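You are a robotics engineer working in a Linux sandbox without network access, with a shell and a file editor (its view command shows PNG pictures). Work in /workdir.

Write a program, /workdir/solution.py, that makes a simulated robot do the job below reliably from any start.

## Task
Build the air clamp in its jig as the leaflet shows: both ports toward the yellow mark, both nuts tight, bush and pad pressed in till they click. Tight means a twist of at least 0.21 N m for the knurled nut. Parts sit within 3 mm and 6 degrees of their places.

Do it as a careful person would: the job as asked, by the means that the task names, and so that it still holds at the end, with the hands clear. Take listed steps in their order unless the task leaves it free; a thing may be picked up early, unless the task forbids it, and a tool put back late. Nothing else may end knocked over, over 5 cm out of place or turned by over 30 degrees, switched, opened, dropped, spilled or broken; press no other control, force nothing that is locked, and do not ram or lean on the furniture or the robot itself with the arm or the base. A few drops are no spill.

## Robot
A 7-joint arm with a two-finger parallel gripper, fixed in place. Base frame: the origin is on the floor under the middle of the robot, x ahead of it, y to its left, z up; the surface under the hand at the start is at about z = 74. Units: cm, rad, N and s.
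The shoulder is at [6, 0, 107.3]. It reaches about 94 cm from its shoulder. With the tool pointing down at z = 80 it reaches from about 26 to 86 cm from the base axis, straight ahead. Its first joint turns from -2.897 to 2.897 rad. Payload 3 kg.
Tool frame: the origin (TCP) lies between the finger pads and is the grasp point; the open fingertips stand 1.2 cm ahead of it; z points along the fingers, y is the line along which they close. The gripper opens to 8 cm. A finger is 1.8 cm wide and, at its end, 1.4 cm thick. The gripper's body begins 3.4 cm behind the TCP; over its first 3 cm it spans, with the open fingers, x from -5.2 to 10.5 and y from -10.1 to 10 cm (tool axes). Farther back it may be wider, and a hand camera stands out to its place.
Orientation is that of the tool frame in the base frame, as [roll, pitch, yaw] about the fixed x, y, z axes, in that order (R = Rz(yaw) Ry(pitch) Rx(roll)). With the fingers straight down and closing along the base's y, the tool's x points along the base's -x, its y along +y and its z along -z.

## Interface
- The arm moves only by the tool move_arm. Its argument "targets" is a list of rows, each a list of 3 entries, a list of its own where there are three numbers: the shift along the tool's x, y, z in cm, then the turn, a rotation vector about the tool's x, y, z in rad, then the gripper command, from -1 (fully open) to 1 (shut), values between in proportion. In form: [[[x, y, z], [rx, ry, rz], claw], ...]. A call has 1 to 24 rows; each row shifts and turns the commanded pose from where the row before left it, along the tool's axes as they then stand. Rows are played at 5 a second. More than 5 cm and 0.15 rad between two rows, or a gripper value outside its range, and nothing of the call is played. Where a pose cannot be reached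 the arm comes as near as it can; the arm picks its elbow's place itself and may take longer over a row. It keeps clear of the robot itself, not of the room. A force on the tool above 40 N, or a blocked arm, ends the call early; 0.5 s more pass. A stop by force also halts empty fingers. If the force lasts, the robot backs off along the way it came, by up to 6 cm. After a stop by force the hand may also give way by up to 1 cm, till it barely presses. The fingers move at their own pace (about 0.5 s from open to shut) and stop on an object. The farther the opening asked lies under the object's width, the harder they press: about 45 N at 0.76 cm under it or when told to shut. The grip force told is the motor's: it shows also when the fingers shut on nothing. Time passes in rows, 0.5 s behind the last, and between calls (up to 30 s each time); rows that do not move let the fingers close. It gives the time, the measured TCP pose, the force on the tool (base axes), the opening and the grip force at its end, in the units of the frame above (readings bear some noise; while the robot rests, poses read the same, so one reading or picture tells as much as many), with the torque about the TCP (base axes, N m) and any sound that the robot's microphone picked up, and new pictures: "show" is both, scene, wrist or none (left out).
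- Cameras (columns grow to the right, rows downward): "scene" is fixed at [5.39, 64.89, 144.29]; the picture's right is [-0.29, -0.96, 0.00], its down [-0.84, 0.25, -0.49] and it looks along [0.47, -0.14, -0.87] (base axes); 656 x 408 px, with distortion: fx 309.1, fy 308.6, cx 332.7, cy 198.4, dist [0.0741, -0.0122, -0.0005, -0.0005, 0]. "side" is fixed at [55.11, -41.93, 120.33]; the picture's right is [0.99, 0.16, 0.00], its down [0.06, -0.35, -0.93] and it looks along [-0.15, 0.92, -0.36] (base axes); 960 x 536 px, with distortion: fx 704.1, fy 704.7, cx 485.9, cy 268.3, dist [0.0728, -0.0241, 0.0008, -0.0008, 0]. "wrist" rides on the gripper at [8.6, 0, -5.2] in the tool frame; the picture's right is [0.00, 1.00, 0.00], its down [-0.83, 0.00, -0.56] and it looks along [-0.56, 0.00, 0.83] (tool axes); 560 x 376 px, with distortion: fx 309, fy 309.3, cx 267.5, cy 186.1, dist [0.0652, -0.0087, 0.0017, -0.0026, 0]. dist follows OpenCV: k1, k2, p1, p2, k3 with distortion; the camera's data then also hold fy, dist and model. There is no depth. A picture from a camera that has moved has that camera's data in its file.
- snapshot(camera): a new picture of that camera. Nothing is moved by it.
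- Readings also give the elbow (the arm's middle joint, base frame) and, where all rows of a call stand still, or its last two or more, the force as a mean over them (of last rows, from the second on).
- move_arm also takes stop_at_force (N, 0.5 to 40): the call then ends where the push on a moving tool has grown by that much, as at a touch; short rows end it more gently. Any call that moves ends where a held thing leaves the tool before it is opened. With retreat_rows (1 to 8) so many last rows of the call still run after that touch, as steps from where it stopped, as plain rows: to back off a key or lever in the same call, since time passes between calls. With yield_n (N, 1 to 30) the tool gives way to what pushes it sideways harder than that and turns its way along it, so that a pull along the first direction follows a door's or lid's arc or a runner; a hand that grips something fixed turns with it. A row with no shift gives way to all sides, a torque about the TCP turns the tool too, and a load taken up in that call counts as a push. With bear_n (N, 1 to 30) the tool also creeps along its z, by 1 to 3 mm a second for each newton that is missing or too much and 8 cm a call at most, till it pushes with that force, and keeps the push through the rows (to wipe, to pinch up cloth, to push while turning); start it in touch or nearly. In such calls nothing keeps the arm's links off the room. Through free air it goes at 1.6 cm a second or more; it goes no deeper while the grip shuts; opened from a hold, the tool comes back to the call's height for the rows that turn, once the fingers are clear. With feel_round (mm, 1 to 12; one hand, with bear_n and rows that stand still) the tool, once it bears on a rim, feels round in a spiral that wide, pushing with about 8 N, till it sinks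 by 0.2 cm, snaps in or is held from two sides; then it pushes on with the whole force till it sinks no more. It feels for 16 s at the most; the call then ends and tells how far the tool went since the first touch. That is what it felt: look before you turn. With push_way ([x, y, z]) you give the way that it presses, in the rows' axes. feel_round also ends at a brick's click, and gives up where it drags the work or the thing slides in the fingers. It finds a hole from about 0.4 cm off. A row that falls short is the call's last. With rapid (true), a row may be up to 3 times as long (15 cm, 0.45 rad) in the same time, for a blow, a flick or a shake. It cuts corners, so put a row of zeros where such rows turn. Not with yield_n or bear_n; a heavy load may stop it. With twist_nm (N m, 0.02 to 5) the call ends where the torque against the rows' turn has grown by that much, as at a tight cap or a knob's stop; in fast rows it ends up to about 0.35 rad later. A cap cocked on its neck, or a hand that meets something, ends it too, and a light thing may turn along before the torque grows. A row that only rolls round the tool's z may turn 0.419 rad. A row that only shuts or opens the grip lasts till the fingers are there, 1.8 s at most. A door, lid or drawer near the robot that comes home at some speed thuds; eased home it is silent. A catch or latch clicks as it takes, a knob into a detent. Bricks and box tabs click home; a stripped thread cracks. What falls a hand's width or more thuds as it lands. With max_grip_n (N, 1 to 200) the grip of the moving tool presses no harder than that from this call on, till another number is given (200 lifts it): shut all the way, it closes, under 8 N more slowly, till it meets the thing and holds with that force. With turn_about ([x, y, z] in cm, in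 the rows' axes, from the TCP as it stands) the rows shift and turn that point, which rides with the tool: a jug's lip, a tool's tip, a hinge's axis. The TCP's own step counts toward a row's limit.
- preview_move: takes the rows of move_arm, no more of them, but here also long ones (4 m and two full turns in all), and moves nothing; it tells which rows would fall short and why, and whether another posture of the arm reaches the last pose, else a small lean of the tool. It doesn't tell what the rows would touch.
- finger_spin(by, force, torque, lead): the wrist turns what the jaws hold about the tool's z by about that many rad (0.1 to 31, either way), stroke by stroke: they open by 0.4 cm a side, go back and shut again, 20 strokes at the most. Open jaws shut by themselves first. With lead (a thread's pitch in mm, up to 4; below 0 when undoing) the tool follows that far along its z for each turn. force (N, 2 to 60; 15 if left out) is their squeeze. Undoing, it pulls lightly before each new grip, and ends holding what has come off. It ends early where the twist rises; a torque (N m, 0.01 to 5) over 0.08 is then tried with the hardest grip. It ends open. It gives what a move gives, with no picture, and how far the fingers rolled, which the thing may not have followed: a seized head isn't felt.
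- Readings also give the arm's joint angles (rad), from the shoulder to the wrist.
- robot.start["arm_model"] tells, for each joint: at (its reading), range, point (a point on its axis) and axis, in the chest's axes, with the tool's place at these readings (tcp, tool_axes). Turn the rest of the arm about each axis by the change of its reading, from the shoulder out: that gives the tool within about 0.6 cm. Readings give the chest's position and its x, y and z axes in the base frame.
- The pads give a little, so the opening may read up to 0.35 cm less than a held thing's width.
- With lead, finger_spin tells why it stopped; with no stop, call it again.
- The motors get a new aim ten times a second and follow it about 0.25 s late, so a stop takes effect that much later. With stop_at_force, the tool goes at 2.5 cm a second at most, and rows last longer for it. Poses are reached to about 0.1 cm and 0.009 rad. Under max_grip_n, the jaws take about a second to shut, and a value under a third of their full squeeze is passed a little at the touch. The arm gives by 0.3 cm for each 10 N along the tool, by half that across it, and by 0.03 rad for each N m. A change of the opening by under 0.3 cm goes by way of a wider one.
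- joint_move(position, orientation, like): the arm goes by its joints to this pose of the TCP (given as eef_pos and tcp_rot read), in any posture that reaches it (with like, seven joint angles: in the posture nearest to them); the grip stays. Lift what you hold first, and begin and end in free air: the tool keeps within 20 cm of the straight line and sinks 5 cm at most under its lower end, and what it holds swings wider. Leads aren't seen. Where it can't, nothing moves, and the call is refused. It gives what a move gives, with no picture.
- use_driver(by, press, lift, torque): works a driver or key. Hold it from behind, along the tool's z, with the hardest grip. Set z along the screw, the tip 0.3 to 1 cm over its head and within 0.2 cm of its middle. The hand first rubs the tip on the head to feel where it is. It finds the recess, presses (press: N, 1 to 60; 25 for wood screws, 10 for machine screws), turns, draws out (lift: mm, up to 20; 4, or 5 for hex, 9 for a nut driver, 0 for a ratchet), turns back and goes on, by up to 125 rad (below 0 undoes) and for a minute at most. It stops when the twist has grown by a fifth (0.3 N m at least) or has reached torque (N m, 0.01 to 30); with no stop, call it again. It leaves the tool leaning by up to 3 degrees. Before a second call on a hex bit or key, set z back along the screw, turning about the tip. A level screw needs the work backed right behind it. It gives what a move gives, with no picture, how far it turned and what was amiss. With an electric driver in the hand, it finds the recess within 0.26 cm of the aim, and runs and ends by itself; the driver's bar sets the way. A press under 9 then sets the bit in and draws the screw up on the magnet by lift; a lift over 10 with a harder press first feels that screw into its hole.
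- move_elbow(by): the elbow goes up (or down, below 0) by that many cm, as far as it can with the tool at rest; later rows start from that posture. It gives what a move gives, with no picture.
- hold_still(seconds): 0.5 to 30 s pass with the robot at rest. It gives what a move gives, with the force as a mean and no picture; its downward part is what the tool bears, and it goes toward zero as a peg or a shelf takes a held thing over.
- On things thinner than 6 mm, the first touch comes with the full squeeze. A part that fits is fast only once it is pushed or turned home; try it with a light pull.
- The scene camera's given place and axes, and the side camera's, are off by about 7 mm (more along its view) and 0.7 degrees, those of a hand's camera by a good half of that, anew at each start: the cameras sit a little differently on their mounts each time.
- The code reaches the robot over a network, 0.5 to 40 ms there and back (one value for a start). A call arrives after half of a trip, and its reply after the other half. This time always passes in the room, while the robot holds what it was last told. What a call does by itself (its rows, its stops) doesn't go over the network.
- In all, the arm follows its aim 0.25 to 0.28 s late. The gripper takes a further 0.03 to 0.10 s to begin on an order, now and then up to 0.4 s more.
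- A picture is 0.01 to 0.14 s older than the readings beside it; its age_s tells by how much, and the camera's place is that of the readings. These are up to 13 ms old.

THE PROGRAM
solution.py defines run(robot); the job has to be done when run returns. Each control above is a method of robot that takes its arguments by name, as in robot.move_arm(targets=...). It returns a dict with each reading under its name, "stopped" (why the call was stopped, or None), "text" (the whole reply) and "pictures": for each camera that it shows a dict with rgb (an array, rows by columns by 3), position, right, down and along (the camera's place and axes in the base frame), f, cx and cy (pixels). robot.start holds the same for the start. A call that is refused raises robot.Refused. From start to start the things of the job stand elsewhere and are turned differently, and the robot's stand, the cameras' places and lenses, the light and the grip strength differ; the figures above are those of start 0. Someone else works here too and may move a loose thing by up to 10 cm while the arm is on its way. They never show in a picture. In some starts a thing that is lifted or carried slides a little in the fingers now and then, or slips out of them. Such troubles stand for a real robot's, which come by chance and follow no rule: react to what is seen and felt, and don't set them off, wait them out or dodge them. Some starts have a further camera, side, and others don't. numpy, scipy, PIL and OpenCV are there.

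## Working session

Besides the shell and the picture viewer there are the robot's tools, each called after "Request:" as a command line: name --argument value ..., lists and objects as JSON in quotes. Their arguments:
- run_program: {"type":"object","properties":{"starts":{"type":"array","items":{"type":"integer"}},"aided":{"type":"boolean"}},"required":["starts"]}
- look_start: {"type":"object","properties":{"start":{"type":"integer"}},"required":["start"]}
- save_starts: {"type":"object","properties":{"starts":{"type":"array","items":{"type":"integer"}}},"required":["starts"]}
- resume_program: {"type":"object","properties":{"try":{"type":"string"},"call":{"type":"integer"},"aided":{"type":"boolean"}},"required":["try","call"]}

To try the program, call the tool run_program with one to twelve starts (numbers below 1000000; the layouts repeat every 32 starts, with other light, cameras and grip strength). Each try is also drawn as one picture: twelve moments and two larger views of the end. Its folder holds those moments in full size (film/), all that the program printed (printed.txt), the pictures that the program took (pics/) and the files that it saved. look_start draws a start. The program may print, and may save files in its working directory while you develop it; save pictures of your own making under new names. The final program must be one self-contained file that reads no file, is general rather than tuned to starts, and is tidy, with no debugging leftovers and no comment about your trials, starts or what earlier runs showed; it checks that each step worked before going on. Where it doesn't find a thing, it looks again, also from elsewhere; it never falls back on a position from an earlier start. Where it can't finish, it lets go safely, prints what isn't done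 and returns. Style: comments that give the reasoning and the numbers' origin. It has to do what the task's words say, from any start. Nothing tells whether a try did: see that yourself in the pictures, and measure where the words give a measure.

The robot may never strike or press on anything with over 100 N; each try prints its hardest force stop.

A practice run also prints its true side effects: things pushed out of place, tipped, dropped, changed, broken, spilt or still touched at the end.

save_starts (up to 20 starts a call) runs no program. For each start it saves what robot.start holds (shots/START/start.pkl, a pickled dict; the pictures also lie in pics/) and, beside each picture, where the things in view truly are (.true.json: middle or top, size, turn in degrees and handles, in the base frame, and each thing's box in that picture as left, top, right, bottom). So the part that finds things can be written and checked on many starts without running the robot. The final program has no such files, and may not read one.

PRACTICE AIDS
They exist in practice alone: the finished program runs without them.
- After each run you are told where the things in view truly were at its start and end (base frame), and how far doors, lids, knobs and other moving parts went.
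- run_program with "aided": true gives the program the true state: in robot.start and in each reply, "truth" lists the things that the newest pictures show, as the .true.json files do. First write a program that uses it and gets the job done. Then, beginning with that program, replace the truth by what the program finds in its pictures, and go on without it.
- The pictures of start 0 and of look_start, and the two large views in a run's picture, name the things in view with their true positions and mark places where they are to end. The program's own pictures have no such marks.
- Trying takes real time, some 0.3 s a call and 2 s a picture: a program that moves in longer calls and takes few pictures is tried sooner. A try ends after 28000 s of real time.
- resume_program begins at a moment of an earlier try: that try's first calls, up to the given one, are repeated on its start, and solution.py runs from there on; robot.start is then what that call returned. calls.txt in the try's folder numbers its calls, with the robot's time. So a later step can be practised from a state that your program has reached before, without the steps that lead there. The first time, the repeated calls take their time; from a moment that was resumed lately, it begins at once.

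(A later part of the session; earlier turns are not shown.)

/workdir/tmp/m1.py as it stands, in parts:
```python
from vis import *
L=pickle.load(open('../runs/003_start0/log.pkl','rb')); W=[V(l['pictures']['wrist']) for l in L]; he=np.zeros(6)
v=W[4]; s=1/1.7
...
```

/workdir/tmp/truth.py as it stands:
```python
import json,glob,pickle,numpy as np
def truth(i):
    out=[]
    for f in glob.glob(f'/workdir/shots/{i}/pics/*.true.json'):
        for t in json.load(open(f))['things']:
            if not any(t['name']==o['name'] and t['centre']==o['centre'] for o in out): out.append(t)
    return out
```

```bash
cd /workdir; cat src/g_build.py; cat tmp/t34.py tmp/t64.py tmp/t66.py | head -150
```

```text
# ------------------------------------------------------------------------------------ assembly

PITCH = 0.125                   # of the M8 tie rods
SNUG, PROOF, TORQUE = 0.15, 0.22, 0.3        # N m: half way; just over the 0.21 asked for; that and a margin
STROKE = 1.95                   # any wider, and a finger would come within 7 mm of the piston rod
SHORT = 0.08                    # a nut is first run down to this gap: twice the error of its height
NUDGES = [polar(2.4 * k, 0.05 * max(k - 1, 0) ** 0.5) for k in range(10)]     # a spiral as wide as a fit may be off


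class Assembly(Worker):
    """The leaflet's steps. The heights of the seats follow from the parts' sizes."""

    def __init__(self, robot):
        super().__init__(robot)
        self.built = {}                              # the last part of each kind that was built in
        self.wrenches = {}                           # for each nut: the tool, from the nut, as a stroke begins

    def on(self, part, z, x=0.0):
        """A seat that follows the part as that is measured anew; the ports go toward the mark."""
        return lambda: standing(*part.pose.apply((x, 0, z)), self.jig.pose.yaw)

    def line_up(self, seat, put, height, mate, views, nudge):
        """Brings the held part upright onto the axis of `seat()`, and measures it and its mate there."""
        arm = self.arm

        def place():
            return Pose([*(seat().p + nudge)[:2], height], seat().R)

        if not views:
            self.travel(self.tool_for(place(), put))
        elif arm.feel(self.tool_for(place(), put), 6.0, look=True) and self.height() > height + 0.3:
            raise Mishap("the " + self.held.kind + " touched something above its place")
        views.append(self.look())
        self.measure_held(views[-1])
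        if mate is not self.jig:
            fit([mate], views, self.parts, (0.1, 0.1, 0, 0, 0, 0.01), search=0, radii=(3, 2, 1.5))
            score, seen = support(mate, views, self.parts)
            if seen > 0.35 and score < 0.35:
                raise Trouble("the " + mate.kind + " is no longer in its place")
        if len(views) > 1:
            arm.trim(lambda: (place().p - self.held.world(arm.tool).p) * (1, 1, 0), 0.055)

    def insert(self, kind, seat, entries, mate, end=None, slack=0.3, put=None):
        """Fetches a part and lowers it onto its seat, or to the height `end` if it is to slide the rest.

        It is lined up 3 cm over the first of the heights `entries`, where it has to go into or onto
        something, and 3 mm over each. Where it catches, it is lifted that far and tried a little aside.
        """
        goal = seat().p[2] if end is None else end
        put = put or self.make_room(self.loose(kind)[0], Pose([*seat().p[:2], goal], seat().R), 0.25)
        tool = self.fetch(kind, put)
        heights, views = [entries[0] + 3.0] + [entry + 0.3 for entry in entries], []
        ahead = heights
        self.arm.sounds.clear()
        for tries, nudge in enumerate(NUDGES):
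            try:
                for height in ahead:
                    self.line_up(seat, tool, height, mate, views, nudge)
                self.lower(goal - 0.4 * (end is None), 6.0 + min(tries, 3))
            except Mishap:
                if self.holding() or apart(self.held.world(self.arm.tool).p, seat().p) > 0.5:
                    raise
            # What slips out right over its place may have dropped in; the check that follows will tell.
            if self.height() < goal + slack or not self.holding():
                return
            ahead = [min((height for height in heights if height > self.height()), default=heights[0])]
            self.arm.feel(self.arm.aim.shifted(UP * (ahead[0] + 0.3 - self.height())), 15.0)
        raise Mishap("the " + kind + " does not go in")

    def leave(self, seat, play=0.3):
        """Lets go of the part on its seat and checks that it is there."""
        part = self.held
        self.let_go(seat, play)
        self.confirm(part)

    def confirm(self, part):
        """Looks from further sides, and from right above, while the part shows too little to tell."""
        part.fitted, views = True, []
        needed = 0.5 if part.kind in RESTS else 0.66             # a block that sits askew still fits in part
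        further = self.views_of(np.r_[part.pose.p[:2], part.top], self.jig.top + 29.0 - part.top, (0.6, 2.2), (-0.4,))
        for view in chain([self.look()], further):
            views.append(view)
            fit([part], views, self.parts, (0.1, 0.1, 0.05, 0, 0, 0.02), search=0, radii=(3, 2, 1.5))
            score, seen = support(part, views, self.parts)
            score *= not TINT[part.kind] or tinted(part, views, self.parts)      # the seat has round edges too
            if score > needed + 0.1 and seen > 0.25:
                break
        if score < needed:
            self.parts.remove(part)
            self.examine(Part(part.kind, part.pose))             # it may lie askew on its seat
            raise Mishap("the " + part.kind + " is not in its place")
        self.built[part.kind] = part

    def press_home(self, seat, straddle):
        """Presses the held part in till it clicks: first in the grip, then with the fingertips."""
        arm, part = self.arm, self.held
        for force in (12.0, 17.0):                   # from about 20 N on the part slides in the fingers
            if self.holding() and not arm.clicked:
                self.lower(self.height() - 0.9, force, 0.5)
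        upright = tool_axes(heading_of(arm.aim.R))
        self.let_go(seat)
        if not arm.clicked:
            self.travel(Pose([*seat.p[:2], part.top + TIP + 1.5], upright), straddle)
            for force in (20.0, 32.0):
                if not arm.clicked:
                    arm.feel(Pose([*seat.p[:2], part.top + TIP - 1.2], upright), force, 0.6, rest=2)
            arm.play(arm.line(arm.aim.shifted(UP * 6.0), 1.0))
        self.confirm(part)
        if not arm.clicked:
            raise Trouble("the " + part.kind + " does not click in")

    def stroke(self, angle, step, torque):
        """From open fingers at a nut: grips and turns. Returns how far, and whether the torque stopped it.

        finger_spin is of no use here: its strokes of over 2.5 rad swing a finger into the piston rod.
        """
        arm, start = self.arm, self.arm.aim
        arm.claw = 1.0
        arm.play([start, start, start.shifted(-0.06 * UP)])          # 2 N keep it on the thread
        if arm.opening < GRIPS["nut"].width - 0.5:
            raise Trouble("a nut has come off its rod")
        before = heading_of(arm.tool.R)
        stopped = arm.roll(angle, step, twist_nm=torque)
        return wrap(before - heading_of(arm.tool.R)), bool(stopped)

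    def turn_back(self, nut, look):
        """Opens the fingers, follows the nut down and turns the hand back for the next stroke."""
        arm, start = self.arm, self.wrenches[nut]
        arm.set_opening(GRIPS["nut"].width + 0.8)
        arm.play([arm.aim] + arm.line(Pose(nut.pose.p + start.p, arm.aim.R), 0.5))
        arm.roll(wrap(heading_of(arm.aim.R) - heading_of(start.R)), look=look)

    def run_down(self, tip, seat):
        """Starts the held nut on its thread and runs it down to just short of the washer."""
        arm, nut, held = self.arm, self.held, self.holding()
        self.wrenches[nut] = Pose(arm.tool.p - [*tip.p[:2], self.height()], arm.aim.R)
        nut.pose, nut.held, self.held = standing(*tip.p[:2], self.height() if held else tip.p[2]), False, None
        if held:
            arm.roll(STROKE, bear_n=3.0)
        for count in range(32):                      # 17 strokes do it if the thread catches at once
            self.turn_back(nut, look=count % 2 == 0)
            if count % 2 == 0:
                view, expected = self.look(), nut.pose.p[2]
                fit([nut], [view], self.parts, (0, 0, 0.2, 0, 0, 0), search=0, radii=(4, 3, 2, 1.5))
                if support(nut, [view], self.parts)[0] < 0.25:
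                    self.parts.remove(nut)
                    raise Mishap("the nut has come off the rod")
                if abs(nut.pose.p[2] - expected) < 0.05:             # averaging beats one picture's 0.2 mm
                    nut.pose.p[2] = (nut.pose.p[2] + 2 * expected) / 3
            left = (nut.pose.p[2] - seat.p[2] - SHORT) / PITCH * 2 * np.pi
            if left < 0.3:
                break
            turned, stopped = self.stroke(min(left, STROKE), 0.4, SNUG)
            nut.pose.p[2] -= PITCH * turned / (2 * np.pi)
            if stopped and left > 3 * STROKE:
                raise Trouble("a nut binds on its thread")
        else:
            raise Trouble("a nut does not run down")
        arm.play(arm.line(arm.aim.shifted(UP * 5.0), 1.0), look=True)
        self.confirm(nut)

    def wrench(self, nut, torque):
        """Gives a nut one stroke. Returns how far it turned till it met the torque; inf if it did not."""
        arm, start = self.arm, self.wrenches[nut].shifted(nut.pose.p)
        self.travel(start.shifted(UP * 4.0), GRIPS["nut"].width + 1.0)
        if arm.feel(start, 6.0, rest=1):
            raise Mishap("the hand touched something on its way to a nut")
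        arm.trim(lambda: start.p - arm.tool.p, 0.08)
        # The torque rises by 0.5 N m per rad or more, and a stop takes 0.3 s: so, slowly.
        turned, stopped = self.stroke(STROKE * 0.6, 0.05, torque)
        arm.set_opening(GRIPS["nut"].width + 1.0)
        arm.play([arm.aim] * 2 + arm.line(arm.aim.shifted(UP * 5.0), 1.5))
        return turned if stopped else np.inf

    def tighten(self):
        """Goes from nut to nut, a stroke each: one pulled down alone would tip the front block."""
        def both(torque):
            return max(self.wrench(nut, torque) for nut in self.wrenches if nut.fitted)

        if not any(both(SNUG) < np.inf for _ in range(12)):
            raise Trouble("the nuts do not come down")
        for rounds in range(6):
            if both(TORQUE) < 0.2:                   # each met it straight away
                return
            # A weak grip slips before the full torque; what it has reached is then put to the test.
            if rounds >= 2 and both(PROOF) < 0.6:
                return
        raise Trouble("the nuts do not come tight")

    # ---- the steps

    def clear_site(self):
        """Moves away the parts that the hand could hardly get at once the clamp stands."""
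        clamp = [Part(kind, self.jig.pose.shifted(UP * (PLATE + z)))
                 for kind, z in (("rear block", 0.0), ("barrel", 2.0), ("piston", 3.4), ("front block", 9.4))]

        def ease(part, pose, extra):
            options = self.options(part, pose, None, self.movable(), extra)
            return max((merit for merit, _ in options.values()), default=-1)

        for part in self.movable():
            if part.kind != "rear block" and ease(part, part.pose, clamp) < min(0.3, ease(part, part.pose, ()) - 0.1):
                self.make_room(part, part.pose)
                self.restage(part, lambda pose, _: ease(part, pose, clamp) > 0.5)

    def rear_block(self):
        seat = self.on(self.jig, PLATE)
        self.insert("rear block", seat, [self.jig.top], self.jig)
        if not self.holding():                       # it may rest on a fence's edge: it is seated anew, by feel
            raise Mishap("the rear block slipped out")
        self.leave(seat())

    def first_ring(self):
        rear = self.built["rear block"]
        seat = self.on(rear, 2.6)                    # on the block's boss, round the stud that ends at 3.2
        self.insert("ring", seat, [rear.pose.p[2] + 3.2], rear)
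        self.leave(seat(), 0.2)

    def barrel(self):
        rear = self.built["rear block"]
        seat = self.on(rear, 2.0)                    # on the block's body, round its boss
        self.insert("barrel", seat, [self.built["ring"].top], rear)
        self.leave(seat())

    def piston(self):
        barrel = self.built["barrel"]
        seat = self.on(barrel, 1.4)                  # on the boss (0.6) and the ring (0.8)
        self.insert("piston", seat, [barrel.top], barrel)
        self.leave(seat())

    def onto_rod(self, kind, z):
        """The part is led down the piston rod until the palm is 6 mm from the rod's tip."""
        piston = self.built["piston"]
        seat = self.on(piston, z)
        self.insert(kind, seat, [piston.top], piston, piston.top + 0.6 - PALM - TIP - GRIPS[kind].tips)
        self.leave(seat())

    def front_block(self):
        """It meets the piston rod first, and the tie rods once its boss is past their tips."""
        rear = self.built["rear block"]
        seat = self.on(rear, 10.0 - BOSS)            # its body lies on the 8 cm barrel
        self.insert("front block", seat, [self.built["piston"].top, rear.top - BOSS], rear)
        self.leave(seat())

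    def bush(self):
        piston, front = self.built["piston"], self.built["front block"]
        seat = self.on(piston, front.top - 1.4 - piston.pose.p[2])       # its 1.4 cm shank is in the block
        self.insert("bush", seat, [piston.top], piston, slack=0.5)
        self.press_home(seat(), 1.5)

    def washer(self, x):
        """The fingertips reach below the washer, so it is let go 3 mm over the block."""
        rear = self.built["rear block"]
        seat = self.on(rear, 12.0, x)                # both blocks' bodies (2 each) and the barrel
        self.insert("washer", seat, [rear.top], rear, seat().p[2] + 0.3)
        self.leave(seat())

    def nut(self, x):
        """The hand stands upright, so that its strokes lie evenly about the line of the rods."""
        rear = self.built["rear block"]
        tip = self.on(rear, 13.1, x)                 # where the thread begins; the washer's top is at 12.4
        tools = [tip() @ GRIPS["nut"].tool(0.0, side + STROKE / 2, 0.0) for side in (0.0, np.pi)]
        tool = min(tools, key=lambda tool: abs(twist_of(tool) - STROKE / 2 - sum(HEADING_RANGE) / 2))
        self.insert("nut", tip, [rear.top], rear, put={0.0: (worth(np.inf), tool)})
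        self.run_down(tip(), self.on(rear, 12.4, x)())

    def pad(self):
        piston = self.built["piston"]
        seat = self.on(piston, 11.6)                 # its socket takes 1 cm of the rod
        self.insert("pad", seat, [piston.top], piston, slack=0.5)
        self.press_home(seat(), 0.6)

    def steps(self):
        return [
            ("room round the jig", self.clear_site),
            ("rear block", self.rear_block),
            ("first ring", self.first_ring),
            ("barrel", self.barrel),
            ("piston", self.piston),
            ("spacer", partial(self.onto_rod, "spacer", 1.6)),       # on the piston's disc
            ("second ring", partial(self.onto_rod, "ring", 3.6)),    # on the 2 cm spacer
            ("front block", self.front_block),
            ("bush", self.bush),
            ("first washer", partial(self.washer, -TIE)),
            ("second washer", partial(self.washer, TIE)),
            ("first nut", partial(self.nut, -TIE)),
            ("second nut", partial(self.nut, TIE)),
            ("tightening", self.tighten),
            ("pad", self.pad)]

    def attempt(self, name, step):
        """Does a step; after a mishap things are put in order and it is begun anew."""
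        for tries in range(7):
            try:
                if tries:
                    self.recover()
                return step()
            except Mishap as mishap:
                print(f"{name}: {mishap}.")
        raise Trouble("it went wrong too often")

    def withdraw(self):
        """Leaves nothing in the fingers and takes the hand clear of everything."""
        arm = self.arm
        with suppress(Trouble, self.robot.Refused):
            self.empty_hand()
        if self.held:                                # no good place was found: it is lowered where it is
            self.lower(self.bench_z - 0.4, 4.0, 2.5)
        arm.set_opening(min(arm.opening + 0.8, 8.0))
        arm.play([], rest=3)
        self.rise(CLEAR_Z)


def run(robot):
    job = Assembly(robot)
    steps = job.steps()
    try:
        job.survey()
        while steps:
            job.attempt(*steps[0])
            steps.pop(0)
    except Exception as trouble:                     # whatever it is, the hand has to let go and stand clear
        print(f"Stopped: {trouble}. Not done: {', '.join(name for name, _ in steps)}.")
    job.withdraw()
"""recognise() on recorded examine views"""
from common import *
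g=load('a','b','c','d','e','f','g'); globals().update(g)
import re
def job_at(run,n):
    D=pickle.load(open(glob.glob(f'/workdir/runs/{run}*/log.pkl')[0],'rb'))
    j=state(g,run,D['states'][0][0]); j.arm.mount.pose=Pose(*D['mount'])
    j.parts=[]
    for k,h,p,R in D['views'][n]['parts']:
        q=Part(k,Pose(p,R)); q.held=h; q.fitted=k=='jig' or (apart(p,D['jig'][0])<5 and p[2]>74.5); j.parts.append(q)
    j.jig=j.parts[0]
    return D,j
def test(run,ns,kind,drop_last=True,at=None):
    D,j=job_at(run,ns[-1])
    views=[View(D['views'][n]['reading'],j.arm.mount) for n in ns]
    guess=j.parts.pop() if drop_last else None
    if guess is not None and guess.kind!=kind: j.parts.append(guess); guess=None
    if guess is None: guess=Part(kind,Pose(at))
    t=time.time()
    plan=Plan(guess.middle,3.0+guess.shape.reach,0.15)
    places=stray_places(kind,views,plan,j.floors(),j.parts)[:2]
    part=recognise(guess,places,views,j.parts)
    s='%s %s places %s -> '%(run,ns,np.round(places,1).tolist())
    if part:
        s+='middle %s tilt %.2f floor %.2f sup %.2f/%.2f'%(part.middle,part.pose.tilt,part.floor,*support(part,views,j.parts))
        j.parts.append(part); o=j.options(part,part.pose); s+=' options %d'%len(o); s+=' best %s'%sorted([(round(m,2),k) for k,(m,t) in o.items()])[-2:]
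        if o and part.pose.tilt>ASKEW:
            holds=[(m,t_.inverse()@part.pose) for m,t_ in o.values()]
            hold,pose,tool=landing(part,holds,j.free_places(part)[:12],j.obstacles([part]),j.bench_z); s+=' landing tilt %.2f hold %s'%(pose.tilt,hold.apply(UP*GRIPS[kind].waist))
    print(s,'%.1fs'%(time.time()-t))
    return j,part,views
if __name__=='__main__':
    ims=[]
    for a in (('024_start48',(19,20,21),'washer',False,(58.8,48.4,74.8)),('024_start52',(22,23,24),'washer'),('024_start58',(22,23,24),'washer'),('024_start44',(38,39,40),'washer'),('024_start44',(22,23,24),'washer'),('026_start65',(23,24,25),'ring'),('024_start52',(25,26,27),'washer'),('026_start65',(32,33,34),'barrel')):
        if a[0]=='026_start65' and a[2]=='ring':
            D,j=job_at(a[0],25); r=[p for p in j.parts if p.kind=='ring' and p.pose.p[2]>75][0]; j.parts.remove(r); j.parts.append(r)
            job_at0=job_at; job_at=lambda *x:(D,j); j,part,views=test(*a); job_at=job_at0
        else: j,part,views=test(*a)
        if part:
            for v in views:
                c=v.project(part.middle); r=40 if part.kind!='barrel' else 90; c=np.clip(c,r,(560-r,376-r))
                v.image=v.image**0.6
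                ims.append(overlay(g,v,[part],j.parts,zoom=140/r,box=tuple(np.r_[c-r,c+r].astype(int))))
    montage(ims,6,'o.png')
"""survey of all kinds, with the shapes of the given source folder"""
from common import *
import common
src=sys.argv[1]
g={}
exec(compile(''.join(open(f).read() for m in 'abc' for f in glob.glob(f'{src}/{m}_*.py')),'x','exec'),g); globals().update(g)
KINDS = ["rear block", "front block", "barrel", "piston", "ring", "ring", "spacer", "bush", "nut", "nut", "pad", "holder"]
import collections
S=collections.defaultdict(list)
for s in sorted(int(f.split('start')[1].split('/')[0]) for f in glob.glob('/workdir/runs/007_start*/log.pkl')):
    try: views,parts=survey(g,s)
    except Exception as e: print(s,e); continue
    jig=[p for p in parts if p.kind=='jig'][0]
    found=find_parts(KINDS,views,Plan(jig.pose.p,50,0.15),74.0,[jig])
    if len(found)<12: print(s,'missing',collections.Counter(KINDS)-collections.Counter(p.kind for p in found))
    T=true_parts(s)
    for p in found:
        if p.kind=='holder': continue
        d=min(apart(p.pose.p,c) for k,c,y in T if k==p.kind)
        S[p.kind].append((d,support(p,views,found+[jig])[0]))
        if d>0.4: print(s,p.kind,'off',d)
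for k,v in sorted(S.items()):
    v=np.array(v); print(k,len(v),'d mean %.3f max %.2f sup mean %.2f min %.2f'%(v[:,0].mean(),v[:,0].max(),v[:,1].mean(),v[:,1].min()))
"""replays measure_held on all recorded carries"""
from show import *
import os, collections
if len(sys.argv)>1:
    SHAPES['barrel']=Shape(tubes=[(0, 0, 2.06, 2.33, 0, 8.0, 0.05)]); SHAPES['spacer']=Shape(tubes=[(0, 0, 0.61, 1.2, 0, 2.0, 0.04)], spacing=0.2)
S=collections.defaultdict(list)
for run in sorted(glob.glob('/workdir/runs/03[678]*')):
    D,get=opened(os.path.basename(run)); part=None
    for n,e in enumerate(D['views']):
        h=[x for x in e['parts'] if x[1]]
        if not h or not any(x[1] for x in e['fits']) or h[0][0].endswith('block') or (len(sys.argv)>1 and h[0][0] not in ('barrel','spacer')):
            if not h: part=None
            continue
        if part is None:
            k,_,p,R=h[0]; part=Part(k,Pose(p,R)); part.held=True; cnt=0
        cnt+=1
        if cnt>3: continue
        view,fits,others=get(n); others=[o for o in others if not o.held and np.linalg.norm(o.pose.p-view.tool.p)<16]
        before=part.pose
        score = refit(part, [view], others, (0.3, 0.3, 0.3, 0.1, 0.1, 0.05), 16)
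        slid, part.pose = part.pose, before
        fit([part], [view], others, (0.1, 0.1, 0, 0.01, 0.01, 0.01), search=8)
        gain = score - support(part, [view], others)[0]
        ad=gain > (0.15 if -0.18 < before.local(slid.p)[2] < 0.25 else -0.03)
        if ad:
            part.pose=slid; print(os.path.basename(run),n,part.kind,'adopt: move',before.local(slid.p),'tilt %.2f sup %.2f gain %.2f'%((before.inverse()@slid).tilt,score,gain))
        else: S[part.kind].append((score-gain,gain))
for k,v in sorted(S.items()):
    v=np.array(v); print(k,len(v),'sup mean %.2f min %.2f gain mean %.3f p90 %.2f max %.2f'%(v[:,0].mean(),v[:,0].min(),v[:,1].mean(),np.percentile(v[:,1],90),v[:,1].max()))
```

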